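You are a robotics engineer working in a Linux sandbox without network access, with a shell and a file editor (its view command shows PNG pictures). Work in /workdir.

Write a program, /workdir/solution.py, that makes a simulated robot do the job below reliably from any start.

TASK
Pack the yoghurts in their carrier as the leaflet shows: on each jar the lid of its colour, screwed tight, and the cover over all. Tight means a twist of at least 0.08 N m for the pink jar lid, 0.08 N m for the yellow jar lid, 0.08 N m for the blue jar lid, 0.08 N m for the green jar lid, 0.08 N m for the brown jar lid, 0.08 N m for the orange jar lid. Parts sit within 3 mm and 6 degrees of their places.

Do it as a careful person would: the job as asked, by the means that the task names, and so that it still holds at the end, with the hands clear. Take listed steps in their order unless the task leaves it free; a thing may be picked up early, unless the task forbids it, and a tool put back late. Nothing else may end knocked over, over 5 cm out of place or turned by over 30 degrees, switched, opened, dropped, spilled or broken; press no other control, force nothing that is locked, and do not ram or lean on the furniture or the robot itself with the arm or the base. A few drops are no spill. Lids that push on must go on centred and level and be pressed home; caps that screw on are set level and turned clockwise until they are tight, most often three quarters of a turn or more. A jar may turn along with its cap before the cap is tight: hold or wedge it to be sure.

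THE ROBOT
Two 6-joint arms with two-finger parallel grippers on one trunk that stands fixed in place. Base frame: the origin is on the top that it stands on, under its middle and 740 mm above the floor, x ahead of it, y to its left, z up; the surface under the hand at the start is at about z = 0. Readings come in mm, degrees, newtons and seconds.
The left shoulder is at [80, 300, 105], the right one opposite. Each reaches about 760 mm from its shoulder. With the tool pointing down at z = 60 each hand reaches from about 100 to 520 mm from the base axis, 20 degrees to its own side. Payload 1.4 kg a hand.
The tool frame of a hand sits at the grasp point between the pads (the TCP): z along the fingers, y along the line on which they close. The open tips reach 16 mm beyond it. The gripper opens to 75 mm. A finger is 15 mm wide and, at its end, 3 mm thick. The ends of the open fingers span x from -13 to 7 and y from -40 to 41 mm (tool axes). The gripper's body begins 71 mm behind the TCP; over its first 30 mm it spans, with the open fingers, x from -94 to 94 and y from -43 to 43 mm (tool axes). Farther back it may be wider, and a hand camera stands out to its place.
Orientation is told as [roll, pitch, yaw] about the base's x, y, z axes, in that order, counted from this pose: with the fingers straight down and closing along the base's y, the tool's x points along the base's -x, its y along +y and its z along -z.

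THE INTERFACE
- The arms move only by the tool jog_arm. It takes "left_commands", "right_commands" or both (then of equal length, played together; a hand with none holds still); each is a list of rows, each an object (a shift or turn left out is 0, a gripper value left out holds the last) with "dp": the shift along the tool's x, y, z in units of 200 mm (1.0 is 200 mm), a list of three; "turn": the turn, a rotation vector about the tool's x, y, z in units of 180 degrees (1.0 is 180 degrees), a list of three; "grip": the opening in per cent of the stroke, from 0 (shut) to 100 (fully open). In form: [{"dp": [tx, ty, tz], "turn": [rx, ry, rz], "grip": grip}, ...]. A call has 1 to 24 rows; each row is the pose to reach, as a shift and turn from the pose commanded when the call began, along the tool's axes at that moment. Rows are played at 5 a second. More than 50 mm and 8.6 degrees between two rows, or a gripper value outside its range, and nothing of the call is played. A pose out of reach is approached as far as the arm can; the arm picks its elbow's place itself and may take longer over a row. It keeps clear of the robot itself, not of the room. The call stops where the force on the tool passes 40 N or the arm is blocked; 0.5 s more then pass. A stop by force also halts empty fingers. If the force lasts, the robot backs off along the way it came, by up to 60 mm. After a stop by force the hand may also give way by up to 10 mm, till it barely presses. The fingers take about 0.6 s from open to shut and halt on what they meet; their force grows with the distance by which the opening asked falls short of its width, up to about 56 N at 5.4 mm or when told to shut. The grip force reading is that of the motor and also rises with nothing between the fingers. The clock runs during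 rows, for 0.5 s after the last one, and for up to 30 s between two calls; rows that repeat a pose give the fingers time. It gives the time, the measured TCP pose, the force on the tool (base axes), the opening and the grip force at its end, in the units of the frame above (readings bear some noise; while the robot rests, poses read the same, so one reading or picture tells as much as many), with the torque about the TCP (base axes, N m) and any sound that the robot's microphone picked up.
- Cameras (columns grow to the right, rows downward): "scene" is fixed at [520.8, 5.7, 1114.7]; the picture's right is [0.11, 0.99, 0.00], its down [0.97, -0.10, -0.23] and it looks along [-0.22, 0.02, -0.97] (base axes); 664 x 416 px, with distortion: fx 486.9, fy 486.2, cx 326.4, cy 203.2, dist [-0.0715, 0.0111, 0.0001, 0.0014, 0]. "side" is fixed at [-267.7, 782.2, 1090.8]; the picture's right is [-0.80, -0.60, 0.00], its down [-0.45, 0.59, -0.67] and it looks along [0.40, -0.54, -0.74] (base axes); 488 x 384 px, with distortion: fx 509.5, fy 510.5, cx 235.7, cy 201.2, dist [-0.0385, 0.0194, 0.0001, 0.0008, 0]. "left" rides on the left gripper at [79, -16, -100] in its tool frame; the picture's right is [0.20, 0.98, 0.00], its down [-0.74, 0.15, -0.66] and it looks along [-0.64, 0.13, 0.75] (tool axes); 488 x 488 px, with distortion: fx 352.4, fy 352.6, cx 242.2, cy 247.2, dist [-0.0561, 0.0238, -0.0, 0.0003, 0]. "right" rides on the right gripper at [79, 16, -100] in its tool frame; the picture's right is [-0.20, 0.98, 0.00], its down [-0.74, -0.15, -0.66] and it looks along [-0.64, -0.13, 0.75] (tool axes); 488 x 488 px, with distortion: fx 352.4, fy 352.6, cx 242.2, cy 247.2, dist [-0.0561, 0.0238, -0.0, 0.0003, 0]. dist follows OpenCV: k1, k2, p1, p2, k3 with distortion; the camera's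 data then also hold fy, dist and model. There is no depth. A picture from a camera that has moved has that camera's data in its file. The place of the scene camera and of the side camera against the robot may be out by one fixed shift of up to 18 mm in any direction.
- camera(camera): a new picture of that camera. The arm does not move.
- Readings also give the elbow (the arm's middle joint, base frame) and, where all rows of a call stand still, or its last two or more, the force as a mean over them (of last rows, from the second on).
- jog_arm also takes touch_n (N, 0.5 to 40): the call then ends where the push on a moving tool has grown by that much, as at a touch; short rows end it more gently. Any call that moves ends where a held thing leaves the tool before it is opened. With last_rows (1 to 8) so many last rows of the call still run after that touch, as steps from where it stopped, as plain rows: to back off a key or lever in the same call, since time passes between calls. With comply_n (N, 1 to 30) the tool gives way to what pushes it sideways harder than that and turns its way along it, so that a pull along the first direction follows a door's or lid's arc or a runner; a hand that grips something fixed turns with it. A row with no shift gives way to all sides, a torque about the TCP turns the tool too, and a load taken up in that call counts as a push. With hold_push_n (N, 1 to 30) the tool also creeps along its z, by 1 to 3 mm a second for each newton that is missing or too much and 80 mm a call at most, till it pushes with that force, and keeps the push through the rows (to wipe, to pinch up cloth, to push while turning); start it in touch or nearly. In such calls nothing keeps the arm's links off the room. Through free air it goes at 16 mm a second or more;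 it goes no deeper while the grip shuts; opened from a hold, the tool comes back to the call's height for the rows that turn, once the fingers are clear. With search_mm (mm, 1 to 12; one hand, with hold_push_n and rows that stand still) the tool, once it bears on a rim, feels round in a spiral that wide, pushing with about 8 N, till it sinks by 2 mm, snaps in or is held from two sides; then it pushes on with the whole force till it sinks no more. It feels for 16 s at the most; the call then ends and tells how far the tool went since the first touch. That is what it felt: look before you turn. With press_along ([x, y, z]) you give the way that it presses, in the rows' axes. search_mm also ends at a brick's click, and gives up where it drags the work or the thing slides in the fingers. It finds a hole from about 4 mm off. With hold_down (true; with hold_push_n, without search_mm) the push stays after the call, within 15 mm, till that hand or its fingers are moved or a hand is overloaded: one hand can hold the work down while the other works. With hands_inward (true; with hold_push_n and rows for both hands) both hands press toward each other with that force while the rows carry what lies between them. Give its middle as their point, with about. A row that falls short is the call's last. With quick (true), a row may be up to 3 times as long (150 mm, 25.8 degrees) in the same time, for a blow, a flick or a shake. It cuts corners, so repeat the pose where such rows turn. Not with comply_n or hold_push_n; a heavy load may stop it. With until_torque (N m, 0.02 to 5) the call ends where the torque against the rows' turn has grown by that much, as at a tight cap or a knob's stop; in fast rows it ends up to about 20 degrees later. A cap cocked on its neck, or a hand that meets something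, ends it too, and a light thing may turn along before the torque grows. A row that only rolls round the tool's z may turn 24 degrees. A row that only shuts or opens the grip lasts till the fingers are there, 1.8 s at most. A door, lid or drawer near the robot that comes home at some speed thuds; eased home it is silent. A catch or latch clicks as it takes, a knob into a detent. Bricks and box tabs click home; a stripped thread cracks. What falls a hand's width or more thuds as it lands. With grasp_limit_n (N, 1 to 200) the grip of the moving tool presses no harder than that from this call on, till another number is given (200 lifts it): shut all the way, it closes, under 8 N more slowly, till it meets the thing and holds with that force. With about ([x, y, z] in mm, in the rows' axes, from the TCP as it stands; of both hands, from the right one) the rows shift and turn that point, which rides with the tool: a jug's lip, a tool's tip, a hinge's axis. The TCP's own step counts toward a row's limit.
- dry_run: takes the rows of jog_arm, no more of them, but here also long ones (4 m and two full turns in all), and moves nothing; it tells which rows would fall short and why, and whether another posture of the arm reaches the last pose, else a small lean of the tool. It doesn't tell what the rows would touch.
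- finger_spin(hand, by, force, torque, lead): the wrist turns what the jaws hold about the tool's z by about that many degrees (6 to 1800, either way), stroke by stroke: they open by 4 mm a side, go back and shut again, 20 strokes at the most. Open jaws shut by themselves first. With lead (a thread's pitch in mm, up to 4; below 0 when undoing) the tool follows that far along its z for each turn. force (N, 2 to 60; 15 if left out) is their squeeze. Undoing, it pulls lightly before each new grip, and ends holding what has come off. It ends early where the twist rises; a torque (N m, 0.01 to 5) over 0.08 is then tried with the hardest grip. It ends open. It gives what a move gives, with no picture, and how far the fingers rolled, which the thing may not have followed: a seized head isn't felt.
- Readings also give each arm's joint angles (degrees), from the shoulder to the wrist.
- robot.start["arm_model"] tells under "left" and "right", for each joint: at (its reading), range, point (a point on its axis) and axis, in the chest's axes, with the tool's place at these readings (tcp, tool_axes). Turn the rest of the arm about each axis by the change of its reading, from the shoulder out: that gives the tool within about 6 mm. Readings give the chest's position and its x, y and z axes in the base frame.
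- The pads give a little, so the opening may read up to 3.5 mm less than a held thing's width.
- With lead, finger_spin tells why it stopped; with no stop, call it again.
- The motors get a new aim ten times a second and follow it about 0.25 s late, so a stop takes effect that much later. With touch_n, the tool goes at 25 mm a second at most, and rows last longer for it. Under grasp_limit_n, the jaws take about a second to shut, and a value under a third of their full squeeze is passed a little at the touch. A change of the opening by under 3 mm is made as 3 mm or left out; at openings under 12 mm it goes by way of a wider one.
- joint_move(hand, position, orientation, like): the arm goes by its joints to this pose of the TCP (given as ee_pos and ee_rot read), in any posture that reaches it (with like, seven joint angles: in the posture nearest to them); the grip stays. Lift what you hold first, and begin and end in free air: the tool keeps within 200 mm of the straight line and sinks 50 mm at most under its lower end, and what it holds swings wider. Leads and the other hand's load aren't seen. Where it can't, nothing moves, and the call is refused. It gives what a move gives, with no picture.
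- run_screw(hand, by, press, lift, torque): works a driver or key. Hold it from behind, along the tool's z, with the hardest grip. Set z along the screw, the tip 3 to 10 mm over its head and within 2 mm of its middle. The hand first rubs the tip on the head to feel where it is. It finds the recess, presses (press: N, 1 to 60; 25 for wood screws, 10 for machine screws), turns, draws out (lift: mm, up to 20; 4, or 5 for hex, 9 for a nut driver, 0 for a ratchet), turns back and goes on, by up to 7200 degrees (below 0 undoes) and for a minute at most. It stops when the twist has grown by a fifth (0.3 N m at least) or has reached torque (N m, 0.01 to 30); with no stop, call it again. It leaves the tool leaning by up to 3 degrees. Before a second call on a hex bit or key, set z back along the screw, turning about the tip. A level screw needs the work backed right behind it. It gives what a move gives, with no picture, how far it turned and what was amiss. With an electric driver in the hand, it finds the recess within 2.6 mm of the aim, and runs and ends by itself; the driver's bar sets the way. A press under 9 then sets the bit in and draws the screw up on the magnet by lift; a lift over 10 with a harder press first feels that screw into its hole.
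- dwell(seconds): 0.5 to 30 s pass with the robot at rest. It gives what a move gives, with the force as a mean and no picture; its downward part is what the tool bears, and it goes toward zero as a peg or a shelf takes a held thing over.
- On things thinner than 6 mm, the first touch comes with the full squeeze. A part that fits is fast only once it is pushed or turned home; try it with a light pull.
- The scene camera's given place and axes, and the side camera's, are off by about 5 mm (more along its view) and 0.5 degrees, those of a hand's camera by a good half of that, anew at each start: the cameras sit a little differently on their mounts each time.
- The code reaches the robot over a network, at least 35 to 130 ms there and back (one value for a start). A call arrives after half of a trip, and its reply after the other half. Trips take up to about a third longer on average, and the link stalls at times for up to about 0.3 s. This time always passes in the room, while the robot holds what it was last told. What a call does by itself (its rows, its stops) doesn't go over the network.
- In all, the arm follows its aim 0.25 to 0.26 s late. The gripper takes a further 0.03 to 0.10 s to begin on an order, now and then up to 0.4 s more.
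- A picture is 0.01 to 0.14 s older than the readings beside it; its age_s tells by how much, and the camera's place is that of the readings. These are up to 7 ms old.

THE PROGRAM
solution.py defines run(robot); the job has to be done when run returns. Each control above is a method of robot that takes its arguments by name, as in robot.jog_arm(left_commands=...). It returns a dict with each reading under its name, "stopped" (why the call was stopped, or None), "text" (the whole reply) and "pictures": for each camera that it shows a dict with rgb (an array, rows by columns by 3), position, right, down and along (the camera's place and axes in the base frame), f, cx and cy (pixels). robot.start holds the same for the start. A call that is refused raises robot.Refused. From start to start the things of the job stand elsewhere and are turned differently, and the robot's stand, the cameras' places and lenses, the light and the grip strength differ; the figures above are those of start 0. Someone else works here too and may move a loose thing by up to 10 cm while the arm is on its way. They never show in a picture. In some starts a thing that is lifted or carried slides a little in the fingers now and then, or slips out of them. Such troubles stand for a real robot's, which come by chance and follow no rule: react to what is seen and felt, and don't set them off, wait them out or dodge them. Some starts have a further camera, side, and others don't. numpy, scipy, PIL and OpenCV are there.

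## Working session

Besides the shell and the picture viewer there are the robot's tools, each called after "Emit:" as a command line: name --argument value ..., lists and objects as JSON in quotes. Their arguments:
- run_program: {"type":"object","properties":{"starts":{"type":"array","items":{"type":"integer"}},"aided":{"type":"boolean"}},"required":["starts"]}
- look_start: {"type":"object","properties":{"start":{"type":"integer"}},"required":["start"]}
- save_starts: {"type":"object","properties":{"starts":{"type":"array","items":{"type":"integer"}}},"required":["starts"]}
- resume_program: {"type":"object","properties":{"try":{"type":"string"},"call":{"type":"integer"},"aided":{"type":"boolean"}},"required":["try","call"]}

Start 0 reads:
time: 0.0
left_ee_pos: [397.0, 296.3, 116.7]
left_ee_rot: [-0.3, 0.8, 0.0]
left_ft_force: [-0.1, -0.5, -0.2]
left_wrist_torque: [0.02, 0.0, -0.03]
left_gripper_width: 74.9
left_grasp_force: 0.0
left_joint angles: [0.4, 25.2, 0.0, 75.8, 79.8, 89.7, 0.4]
left_elbow: [192.0, 299.0, 344.0]
right_ee_pos: [397.0, -296.5, 122.3]
right_ee_rot: [0.1, 1.4, -0.2]
right_ft_force: [0.2, 0.9, 0.6]
right_wrist_torque: [-0.03, -0.02, -0.01]
right_gripper_width: 74.9
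right_grasp_force: 0.0
right_joint angles: [0.4, 25.9, 0.0, 73.6, 81.9, 89.8, 0.6]
right_elbow: [194.9, -299.0, 343.0]
chest position: [0.2, -0.0, 105.1]
chest axes: [[1.0, 0.0, 0.0], [0.0, 1.0, 0.0], [0.0, 0.0, 1.0]]
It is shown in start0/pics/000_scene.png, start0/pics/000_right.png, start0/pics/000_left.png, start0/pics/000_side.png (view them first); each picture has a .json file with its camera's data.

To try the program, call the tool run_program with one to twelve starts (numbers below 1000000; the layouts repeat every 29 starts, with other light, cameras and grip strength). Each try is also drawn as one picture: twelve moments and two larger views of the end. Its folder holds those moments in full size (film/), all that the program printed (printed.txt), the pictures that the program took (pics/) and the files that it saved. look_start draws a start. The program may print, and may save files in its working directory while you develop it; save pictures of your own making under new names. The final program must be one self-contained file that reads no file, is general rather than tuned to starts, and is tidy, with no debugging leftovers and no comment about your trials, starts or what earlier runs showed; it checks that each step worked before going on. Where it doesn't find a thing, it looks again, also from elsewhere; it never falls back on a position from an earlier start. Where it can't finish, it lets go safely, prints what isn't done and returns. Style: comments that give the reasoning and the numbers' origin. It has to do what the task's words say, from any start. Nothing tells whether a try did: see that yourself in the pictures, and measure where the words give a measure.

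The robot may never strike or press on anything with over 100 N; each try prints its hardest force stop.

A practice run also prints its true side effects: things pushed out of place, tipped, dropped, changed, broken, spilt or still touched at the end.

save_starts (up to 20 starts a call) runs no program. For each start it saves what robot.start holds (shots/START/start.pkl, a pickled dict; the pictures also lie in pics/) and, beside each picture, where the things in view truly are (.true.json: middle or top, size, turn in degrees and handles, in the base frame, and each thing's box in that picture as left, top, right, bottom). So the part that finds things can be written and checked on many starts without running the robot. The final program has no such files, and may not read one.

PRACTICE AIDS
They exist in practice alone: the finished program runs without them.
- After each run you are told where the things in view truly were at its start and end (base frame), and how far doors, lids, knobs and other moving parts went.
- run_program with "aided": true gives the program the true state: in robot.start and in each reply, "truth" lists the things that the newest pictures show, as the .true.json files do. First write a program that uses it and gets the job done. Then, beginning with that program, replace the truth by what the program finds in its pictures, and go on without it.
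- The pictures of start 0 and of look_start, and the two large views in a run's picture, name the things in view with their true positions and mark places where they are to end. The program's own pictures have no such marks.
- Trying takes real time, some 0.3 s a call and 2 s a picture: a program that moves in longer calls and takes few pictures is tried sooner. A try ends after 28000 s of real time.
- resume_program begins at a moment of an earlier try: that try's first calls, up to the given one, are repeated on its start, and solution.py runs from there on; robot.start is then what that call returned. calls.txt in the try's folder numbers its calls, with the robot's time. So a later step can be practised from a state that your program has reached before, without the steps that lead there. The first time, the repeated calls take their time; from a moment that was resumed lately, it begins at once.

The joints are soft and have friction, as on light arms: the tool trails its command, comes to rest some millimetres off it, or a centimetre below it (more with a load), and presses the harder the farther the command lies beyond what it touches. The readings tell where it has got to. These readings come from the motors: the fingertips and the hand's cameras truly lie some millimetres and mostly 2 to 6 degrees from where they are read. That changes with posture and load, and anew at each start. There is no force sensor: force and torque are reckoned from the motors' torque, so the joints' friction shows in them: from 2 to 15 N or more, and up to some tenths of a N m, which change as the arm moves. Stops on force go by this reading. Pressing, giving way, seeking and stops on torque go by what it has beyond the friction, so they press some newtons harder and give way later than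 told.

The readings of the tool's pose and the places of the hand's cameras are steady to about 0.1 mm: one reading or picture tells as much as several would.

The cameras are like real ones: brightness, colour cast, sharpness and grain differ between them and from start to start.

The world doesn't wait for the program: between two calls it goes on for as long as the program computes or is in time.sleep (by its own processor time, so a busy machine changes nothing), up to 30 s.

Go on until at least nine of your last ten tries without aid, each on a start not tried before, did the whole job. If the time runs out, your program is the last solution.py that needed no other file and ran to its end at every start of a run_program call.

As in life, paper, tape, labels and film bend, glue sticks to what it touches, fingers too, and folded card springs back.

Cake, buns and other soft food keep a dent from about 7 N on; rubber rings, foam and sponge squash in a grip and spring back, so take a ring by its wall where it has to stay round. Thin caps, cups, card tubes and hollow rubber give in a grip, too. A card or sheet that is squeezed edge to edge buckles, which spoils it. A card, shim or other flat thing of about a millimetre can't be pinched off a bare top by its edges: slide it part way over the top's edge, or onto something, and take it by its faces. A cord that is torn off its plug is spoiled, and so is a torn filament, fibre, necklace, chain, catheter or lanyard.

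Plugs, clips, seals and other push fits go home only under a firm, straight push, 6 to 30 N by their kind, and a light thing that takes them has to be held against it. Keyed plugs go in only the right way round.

```bash
cd /workdir; ls -laR . | head -50; for f in start0/pics/*.json; do echo $f; cat $f; echo; done; nproc; free -g; python3 -V; pip list 2>/dev/null
```

```text
.:
total 16
drwxr-xr-x  4 agent agent 4096 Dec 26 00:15 .
drwxr-xr-x 22 root  root  4096 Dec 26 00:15 ..
drwxr-xr-x  2 agent agent 4096 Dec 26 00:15 pics
drwxr-xr-x  3 agent agent 4096 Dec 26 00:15 start0

./pics:
total 8
drwxr-xr-x 2 agent agent 4096 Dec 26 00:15 .
drwxr-xr-x 4 agent agent 4096 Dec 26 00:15 ..

./start0:
total 12
drwxr-xr-x 3 agent agent 4096 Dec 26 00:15 .
drwxr-xr-x 4 agent agent 4096 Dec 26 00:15 ..
drwxr-xr-x 2 agent agent 4096 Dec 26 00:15 pics

./start0/pics:
total 1344
drwxr-xr-x 2 agent agent   4096 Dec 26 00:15 .
drwxr-xr-x 3 agent agent   4096 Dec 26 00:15 ..
-rw-r--r-- 1 agent agent    272 Jan  1  1970 000_left.json
-rw-r--r-- 1 agent agent 313092 Jan  1  1970 000_left.png
-rw-r--r-- 1 agent agent    272 Jan  1  1970 000_right.json
-rw-r--r-- 1 agent agent 311221 Jan  1  1970 000_right.png
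-rw-r--r-- 1 agent agent    270 Jan  1  1970 000_scene.json
-rw-r--r-- 1 agent agent 382182 Jan  1  1970 000_scene.png
-rw-r--r-- 1 agent agent    274 Jan  1  1970 000_side.json
-rw-r--r-- 1 agent agent 337390 Jan  1  1970 000_side.png
start0/pics/000_left.json
{"position": [319.7, 281.1, 216.6], "right": [-0.2026, 0.9792, -0.0041], "down": [0.7468, 0.1572, 0.6461], "along": [0.6334, 0.1279, -0.7632], "f": 352.4, "cx": 242.2, "cy": 247.2, "fy": 352.6, "dist": [-0.0561, 0.0238, -0.0, 0.0003, 0], "model": "radial", "age_s": 0.095}
start0/pics/000_right.json
{"position": [321.2, -279.8, 223.9], "right": [0.2057, 0.9786, -0.0036], "down": [0.754, -0.1561, 0.6381], "along": [0.624, -0.1339, -0.7699], "f": 352.4, "cx": 242.2, "cy": 247.2, "fy": 352.6, "dist": [-0.0561, 0.0238, -0.0, 0.0003, 0], "model": "radial", "age_s": 0.093}
start0/pics/000_scene.json
{"position": [520.8, 5.7, 1114.7], "right": [0.1062, 0.9943, 0.0], "down": [0.9688, -0.1035, -0.225], "along": [-0.2238, 0.0239, -0.9743], "f": 486.9, "cx": 326.4, "cy": 203.2, "fy": 486.2, "dist": [-0.0715, 0.0111, 0.0001, 0.0014, 0], "model": "radial", "age_s": 0.096}
start0/pics/000_side.json
{"position": [-267.7, 782.2, 1090.8], "right": [-0.8007, -0.599, 0.0], "down": [-0.4452, 0.595, -0.6692], "along": [0.4008, -0.5358, -0.7431], "f": 509.5, "cx": 235.7, "cy": 201.2, "fy": 510.5, "dist": [-0.0385, 0.0194, 0.0001, 0.0008, 0], "model": "radial", "age_s": 0.091}
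2
               total        used        free      shared  buff/cache   available
Mem:               3           0           3           0           0           3
Swap:              0           0           0
Python 3.13.15
```

View /workdir/start0/pics/000_scene.png

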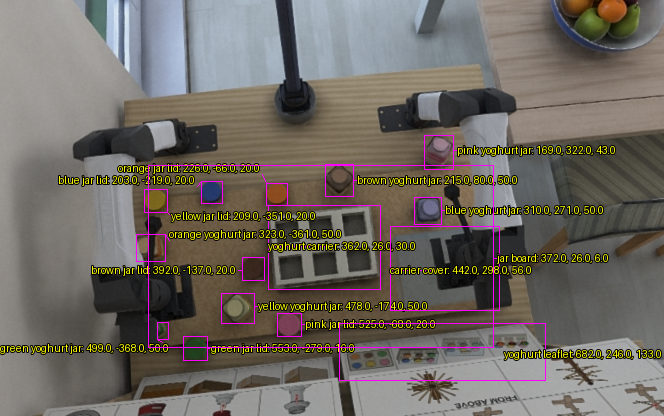

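View /workdir/start0/pics/000_right.png

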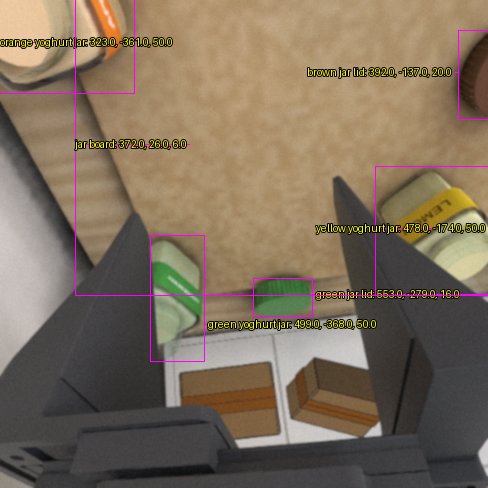

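View /workdir/start0/pics/000_left.png

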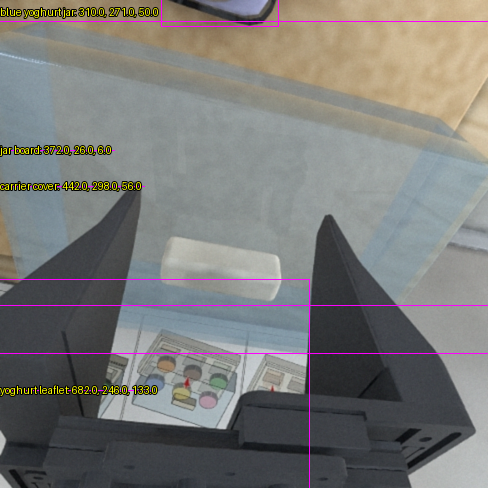

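View /workdir/start0/pics/000_side.png

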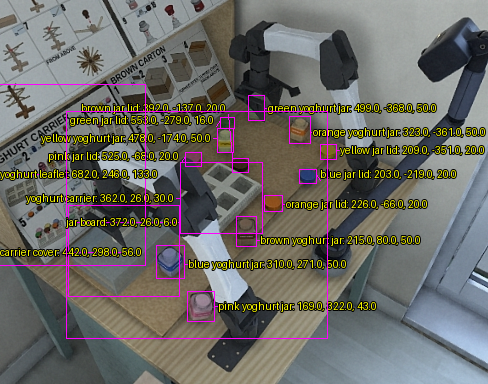

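Emit:
save_starts --starts '[0,1,2,3,4,5,6,7,8,9,10,11,12,13,14,15,16,17,18,19]'

```text
shots/0: start.pkl, pics/000_scene.true.json, pics/000_right.true.json, pics/000_left.true.json, pics/000_side.true.json
shots/1: start.pkl, pics/000_scene.true.json, pics/000_right.true.json, pics/000_left.true.json, pics/000_side.true.json
shots/2: start.pkl, pics/000_scene.true.json, pics/000_right.true.json, pics/000_left.true.json, pics/000_side.true.json
shots/3: start.pkl, pics/000_scene.true.json, pics/000_right.true.json, pics/000_left.true.json, pics/000_side.true.json
shots/4: start.pkl, pics/000_scene.true.json, pics/000_right.true.json, pics/000_left.true.json, pics/000_side.true.json
shots/5: start.pkl, pics/000_scene.true.json, pics/000_right.true.json, pics/000_left.true.json, pics/000_side.true.json
shots/6: start.pkl, pics/000_scene.true.json, pics/000_right.true.json, pics/000_left.true.json, pics/000_side.true.json
shots/7: start.pkl, pics/000_scene.true.json, pics/000_right.true.json, pics/000_left.true.json, pics/000_side.true.json
shots/8: start.pkl, pics/000_scene.true.json, pics/000_right.true.json, pics/000_left.true.json, pics/000_side.true.json
shots/9: start.pkl, pics/000_scene.true.json, pics/000_right.true.json, pics/000_left.true.json, pics/000_side.true.json
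shots/10: start.pkl, pics/000_scene.true.json, pics/000_right.true.json, pics/000_left.true.json, pics/000_side.true.json
shots/11: start.pkl, pics/000_scene.true.json, pics/000_right.true.json, pics/000_left.true.json, pics/000_side.true.json
shots/12: start.pkl, pics/000_scene.true.json, pics/000_right.true.json, pics/000_left.true.json, pics/000_side.true.json
shots/13: start.pkl, pics/000_scene.true.json, pics/000_right.true.json, pics/000_left.true.json, pics/000_side.true.json
shots/14: start.pkl, pics/000_scene.true.json, pics/000_right.true.json, pics/000_left.true.json, pics/000_side.true.json
shots/15: start.pkl, pics/000_scene.true.json, pics/000_right.true.json, pics/000_left.true.json, pics/000_side.true.json
shots/16: start.pkl, pics/000_scene.true.json, pics/000_right.true.json, pics/000_left.true.json, pics/000_side.true.json
shots/17: start.pkl, pics/000_scene.true.json, pics/000_right.true.json, pics/000_left.true.json, pics/000_side.true.json
shots/18: start.pkl, pics/000_scene.true.json, pics/000_right.true.json, pics/000_left.true.json, pics/000_side.true.json
shots/19: start.pkl, pics/000_scene.true.json, pics/000_right.true.json, pics/000_left.true.json, pics/000_side.true.json
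```

```bash
cd /workdir; python3 -c "
import numpy, scipy, PIL, cv2; print(numpy.__version__, scipy.__version__, PIL.__version__, cv2.__version__)
import importlib
for m in ['matplotlib','sklearn','torch','skimage','numba','mujoco']:
    try: importlib.import_module(m); print(m,'ok')
    except Exception as e: print(m,'no')
"; which gcc g++ cc
```

```text
2.3.5 1.16.1 12.3.0 4.12.0
matplotlib no
sklearn no
torch no
skimage no
numba no
mujoco okwhich: no gcc in (/usr/local/sbin:/usr/local/bin:/usr/sbin:/usr/bin:/sbin:/bin)
which: no g++ in (/usr/local/sbin:/usr/local/bin:/usr/sbin:/usr/bin:/sbin:/bin)
which: no cc in (/usr/local/sbin:/usr/local/bin:/usr/sbin:/usr/bin:/sbin:/bin)
```

Emit:
save_starts --starts '[20,21,22,23,24,25,26,27,28,29,30,31,32,33,34,35,36,37,38,39]'

```text
shots/20: start.pkl, pics/000_scene.true.json, pics/000_right.true.json, pics/000_left.true.json, pics/000_side.true.json
shots/21: start.pkl, pics/000_scene.true.json, pics/000_right.true.json, pics/000_left.true.json, pics/000_side.true.json
shots/22: start.pkl, pics/000_scene.true.json, pics/000_right.true.json, pics/000_left.true.json, pics/000_side.true.json
shots/23: start.pkl, pics/000_scene.true.json, pics/000_right.true.json, pics/000_left.true.json, pics/000_side.true.json
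shots/24: start.pkl, pics/000_scene.true.json, pics/000_right.true.json, pics/000_left.true.json, pics/000_side.true.json
shots/25: start.pkl, pics/000_scene.true.json, pics/000_right.true.json, pics/000_left.true.json, pics/000_side.true.json
shots/26: start.pkl, pics/000_scene.true.json, pics/000_right.true.json, pics/000_left.true.json, pics/000_side.true.json
shots/27: start.pkl, pics/000_scene.true.json, pics/000_right.true.json, pics/000_left.true.json, pics/000_side.true.json
shots/28: start.pkl, pics/000_scene.true.json, pics/000_right.true.json, pics/000_left.true.json, pics/000_side.true.json
shots/29: start.pkl, pics/000_scene.true.json, pics/000_right.true.json, pics/000_left.true.json, pics/000_side.true.json
shots/30: start.pkl, pics/000_scene.true.json, pics/000_right.true.json, pics/000_left.true.json, pics/000_side.true.json
shots/31: start.pkl, pics/000_scene.true.json, pics/000_right.true.json, pics/000_left.true.json, pics/000_side.true.json
shots/32: start.pkl, pics/000_scene.true.json, pics/000_right.true.json, pics/000_left.true.json, pics/000_side.true.json
shots/33: start.pkl, pics/000_scene.true.json, pics/000_right.true.json, pics/000_left.true.json, pics/000_side.true.json
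shots/34: start.pkl, pics/000_scene.true.json, pics/000_right.true.json, pics/000_left.true.json, pics/000_side.true.json
shots/35: start.pkl, pics/000_scene.true.json, pics/000_right.true.json, pics/000_left.true.json, pics/000_side.true.json
shots/36: start.pkl, pics/000_scene.true.json, pics/000_right.true.json, pics/000_left.true.json, pics/000_side.true.json
shots/37: start.pkl, pics/000_scene.true.json, pics/000_right.true.json, pics/000_left.true.json, pics/000_side.true.json
shots/38: start.pkl, pics/000_scene.true.json, pics/000_right.true.json, pics/000_left.true.json, pics/000_side.true.json
shots/39: start.pkl, pics/000_scene.true.json, pics/000_right.true.json, pics/000_left.true.json, pics/000_side.true.json
```

```bash
cd /workdir; ls shots/0 shots/0/pics; python3 -c "
import json
print(json.dumps(json.load(open('shots/0/pics/000_scene.true.json')),indent=None))
import pickle
s=pickle.load(open('shots/0/start.pkl','rb'))
for k,v in s.items():
    if k=='pictures':
        for c,p in v.items(): print(c,{a:(b.shape if a=='rgb' else b) for a,b in p.items()})
    else: print(k,':',v)
"
```

```text
shots/0:
pics
start.pkl

shots/0/pics:
000_left.json
000_left.png
000_left.true.json
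000_right.json
000_right.png
000_right.true.json
000_scene.json
000_scene.png
000_scene.true.json
000_side.json
000_side.png
000_side.true.json
{"time_s": 0.0, "things": [{"name": "yoghurt carrier", "centre": [362.0, 26.0, 30.0], "size": [236.0, 164.0, 36.0], "yaw": -90.0, "tilt": 0, "foot_top_z": [12.0, 48.0], "box": [268, 205, 380, 289]}, {"name": "pink yoghurt jar", "centre": [169.0, 322.0, 43.0], "size": [50.0, 50.0, 75.0], "yaw": 52.0, "tilt": 14, "foot_top_z": [-2.0, 87.0], "box": [424, 135, 453, 169]}, {"name": "yellow yoghurt jar", "centre": [478.0, -174.0, 50.0], "size": [50.0, 50.0, 75.0], "yaw": 127.0, "tilt": 0, "foot_top_z": [12.0, 87.0], "box": [221, 293, 254, 323]}, {"name": "blue yoghurt jar", "centre": [310.0, 271.0, 50.0], "size": [50.0, 50.0, 75.0], "yaw": 176.0, "tilt": 0, "foot_top_z": [12.0, 87.0], "box": [414, 197, 441, 224]}, {"name": "green yoghurt jar", "centre": [499.0, -368.0, 50.0], "size": [50.0, 50.0, 75.0], "yaw": -64.0, "tilt": 0, "foot_top_z": [12.0, 87.0], "box": [157, 322, 168, 339]}, {"name": "brown yoghurt jar", "centre": [215.0, 80.0, 50.0], "size": [50.0, 50.0, 75.0], "yaw": -50.0, "tilt": 0, "foot_top_z": [12.0, 87.0], "box": [325, 164, 353, 196]}, {"name": "orange yoghurt jar", "centre": [323.0, -361.0, 50.0], "size": [50.0, 50.0, 75.0], "yaw": -173.0, "tilt": 0, "foot_top_z": [12.0, 87.0], "box": [136, 234, 165, 261]}, {"name": "carrier cover", "centre": [442.0, 298.0, 56.0], "size": [232.0, 160.0, 88.0], "yaw": -90.0, "tilt": 0, "foot_top_z": [12.0, 100.0], "box": [390, 226, 499, 310]}, {"name": "pink jar lid", "centre": [525.0, -68.0, 20.0], "size": [48.0, 48.0, 16.0], "yaw": 156.0, "tilt": 0, "foot_top_z": [12.0, 28.0], "box": [277, 313, 301, 336]}, {"name": "yellow jar lid", "centre": [209.0, -351.0, 20.0], "size": [48.0, 48.0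, 16.0], "yaw": -108.0, "tilt": 0, "foot_top_z": [12.0, 28.0], "box": [144, 189, 167, 212]}, {"name": "blue jar lid", "centre": [203.0, -219.0, 20.0], "size": [48.0, 48.0, 16.0], "yaw": -150.0, "tilt": 0, "foot_top_z": [12.0, 28.0], "box": [201, 181, 222, 203]}, {"name": "green jar lid", "centre": [553.0, -279.0, 16.0], "size": [48.0, 48.0, 16.0], "yaw": 76.0, "tilt": 22, "foot_top_z": [-2.0, 35.0], "box": [183, 336, 207, 360]}, {"name": "brown jar lid", "centre": [392.0, -137.0, 20.0], "size": [48.0, 48.0, 16.0], "yaw": -3.0, "tilt": 0, "foot_top_z": [12.0, 28.0], "box": [242, 257, 264, 280]}, {"name": "orange jar lid", "centre": [226.0, -66.0, 20.0], "size": [48.0, 48.0, 16.0], "yaw": 117.0, "tilt": 0, "foot_top_z": [12.0, 28.0], "box": [266, 183, 287, 205]}, {"name": "yoghurt leaflet", "centre": [682.0, 246.0, 133.0], "size": [420.0, 193.0, 265.0], "yaw": -90.0, "tilt": 0, "foot_top_z": [0.0, 265.0], "box": [339, 323, 545, 380]}, {"name": "jar board", "centre": [372.0, 26.0, 6.0], "size": [800.0, 340.0, 12.0], "yaw": -90.0, "tilt": 0, "foot_top_z": [0.0, 12.0], "box": [148, 165, 493, 347]}]}
stopped : None
text : time: 0.0
left_ee_pos: [397.0, 296.3, 116.7]
left_ee_rot: [-0.3, 0.8, 0.0]
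left_ft_force: [-0.1, -0.5, -0.2]
left_wrist_torque: [0.02, 0.0, -0.03]
left_gripper_width: 74.9
left_grasp_force: 0.0
left_joint angles: [0.4, 25.2, 0.0, 75.8, 79.8, 89.7, 0.4]
left_elbow: [192.0, 299.0, 344.0]
right_ee_pos: [397.0, -296.5, 122.3]
right_ee_rot: [0.1, 1.4, -0.2]
right_ft_force: [0.2, 0.9, 0.6]
right_wrist_torque: [-0.03, -0.02, -0.01]
right_gripper_width: 74.9
right_grasp_force: 0.0
right_joint angles: [0.4, 25.9, 0.0, 73.6, 81.9, 89.8, 0.6]
right_elbow: [194.9, -299.0, 343.0]
chest position: [0.2, -0.0, 105.1]
chest axes: [[1.0, 0.0, 0.0], [0.0, 1.0, 0.0], [0.0, 0.0, 1.0]]
time : 0.0
left_ee_pos : [397.0, 296.3, 116.7]
left_ee_rot : [-0.3, 0.8, 0.0]
left_ft_force : [-0.1, -0.5, -0.2]
left_wrist_torque : [0.02, 0.0, -0.03]
left_gripper_width : 74.9
left_grasp_force : 0.0
left_joint angles : [0.4, 25.2, 0.0, 75.8, 79.8, 89.7, 0.4]
left_elbow : [192.0, 299.0, 344.0]
right_ee_pos : [397.0, -296.5, 122.3]
right_ee_rot : [0.1, 1.4, -0.2]
right_ft_force : [0.2, 0.9, 0.6]
right_wrist_torque : [-0.03, -0.02, -0.01]
right_gripper_width : 74.9
right_grasp_force : 0.0
right_joint angles : [0.4, 25.9, 0.0, 73.6, 81.9, 89.8, 0.6]
right_elbow : [194.9, -299.0, 343.0]
chest position : [0.2, -0.0, 105.1]
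chest axes : [[1.0, 0.0, 0.0], [0.0, 1.0, 0.0], [0.0, 0.0, 1.0]]
scene {'position': array([ 520.8,    5.7, 1114.7]), 'right': array([0.1062, 0.9943, 0.    ]), 'down': array([ 0.9688, -0.1035, -0.225 ]), 'along': array([-0.2238,  0.0239, -0.9743]), 'f': 486.9, 'cx': 326.4, 'cy': 203.2, 'fy': 486.2, 'dist': array([-0.0715,  0.0111,  0.0001,  0.0014,  0.    ]), 'model': 'radial', 'age_s': 0.096, 'rgb': (416, 664, 3)}
right {'position': array([ 321.2, -279.8,  223.9]), 'right': array([ 0.2057,  0.9786, -0.0036]), 'down': array([ 0.754 , -0.1561,  0.6381]), 'along': array([ 0.624 , -0.1339, -0.7699]), 'f': 352.4, 'cx': 242.2, 'cy': 247.2, 'fy': 352.6, 'dist': array([-0.0561,  0.0238, -0.    ,  0.0003,  0.    ]), 'model': 'radial', 'age_s': 0.093, 'rgb': (488, 488, 3)}
left {'position': array([319.7, 281.1, 216.6]), 'right': array([-0.2026,  0.9792, -0.0041]), 'down': array([0.7468, 0.1572, 0.6461]), 'along': array([ 0.6334,  0.1279, -0.7632]), 'f': 352.4, 'cx': 242.2, 'cy': 247.2, 'fy': 352.6, 'dist': array([-0.0561,  0.0238, -0.    ,  0.0003,  0.    ]), 'model': 'radial', 'age_s': 0.095, 'rgb': (488, 488, 3)}
side {'position': array([-267.7,  782.2, 1090.8]), 'right': array([-0.8007, -0.599 ,  0.    ]), 'down': array([-0.4452,  0.595 , -0.6692]), 'along': array([ 0.4008, -0.5358, -0.7431]), 'f': 509.5, 'cx': 235.7, 'cy': 201.2, 'fy': 510.5, 'dist': array([-0.0385,  0.0194,  0.0001,  0.0008,  0.    ]), 'model': 'radial', 'age_s': 0.091, 'rgb': (384, 488, 3)}
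arm_model : {'left': {'at': [0.4, 25.19, 0.0, 75.75, 79.82, 89.67, 0.36], 'range': [[-148.0, 173.0], [-88.0, 118.0], [0.0, 0.0], [2.0, 175.0], [-88.0, 88.0], [2.0, 178.0], [-118.0, 118.0]], 'point': [[60.0, 300.0, -40.9], [80.0, 299.8, 0.0], [80.0, 299.8, 0.0], [192.3, 299.0, 238.9], [444.3, 297.3, 251.4], [482.8, 297.0, 176.8], [442.8, 297.1, 142.1]], 'axis': [[0.0, 0.0, -1.0], [0.007, 1.0, 0.0], [0.0, 0.0, 0.0], [0.007, 1.0, 0.0], [0.007, 1.0, 0.0], [0.9999, -0.007, -0.0133], [0.0133, 0.0057, 0.9999]], 'slides': [False, False, False, False, False, False, False], 'tcp': [397.1, 296.4, 11.7], 'tool_axes': [[-0.9999, 0.0007, 0.0133], [0.0006, 1.0, -0.0057], [-0.0133, -0.0057, -0.9999]]}, 'right': {'at': [0.42, 25.89, 0.0, 73.61, 81.93, 89.84, 0.59], 'range': [[-148.0, 173.0], [-88.0, 118.0], [0.0, 0.0], [2.0, 175.0], [-88.0, 88.0], [2.0, 178.0], [-118.0, 118.0]], 'point': [[60.0, -300.0, -40.9], [80.0, -299.8, 0.0], [80.0, -299.8, 0.0], [195.3, -299.0, 237.5], [446.8, -297.1, 256.3], [484.4, -296.9, 181.3], [444.1, -297.1, 147.0]], 'axis': [[0.0, 0.0, 1.0], [-0.0074, 1.0, 0.0], [0.0, 0.0, 0.0], [-0.0074, 1.0, 0.0], [-0.0074, 1.0, 0.0], [-0.9997, -0.0074, 0.025], [-0.025, 0.0026, -0.9997]], 'slides': [False, False, False, False, False, False, False], 'tcp': [396.8, -296.6, 17.2], 'tool_axes': [[-0.9997, 0.0029, 0.025], [0.003, 1.0, 0.0026], [-0.025, 0.0026, -0.9997]]}}
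```

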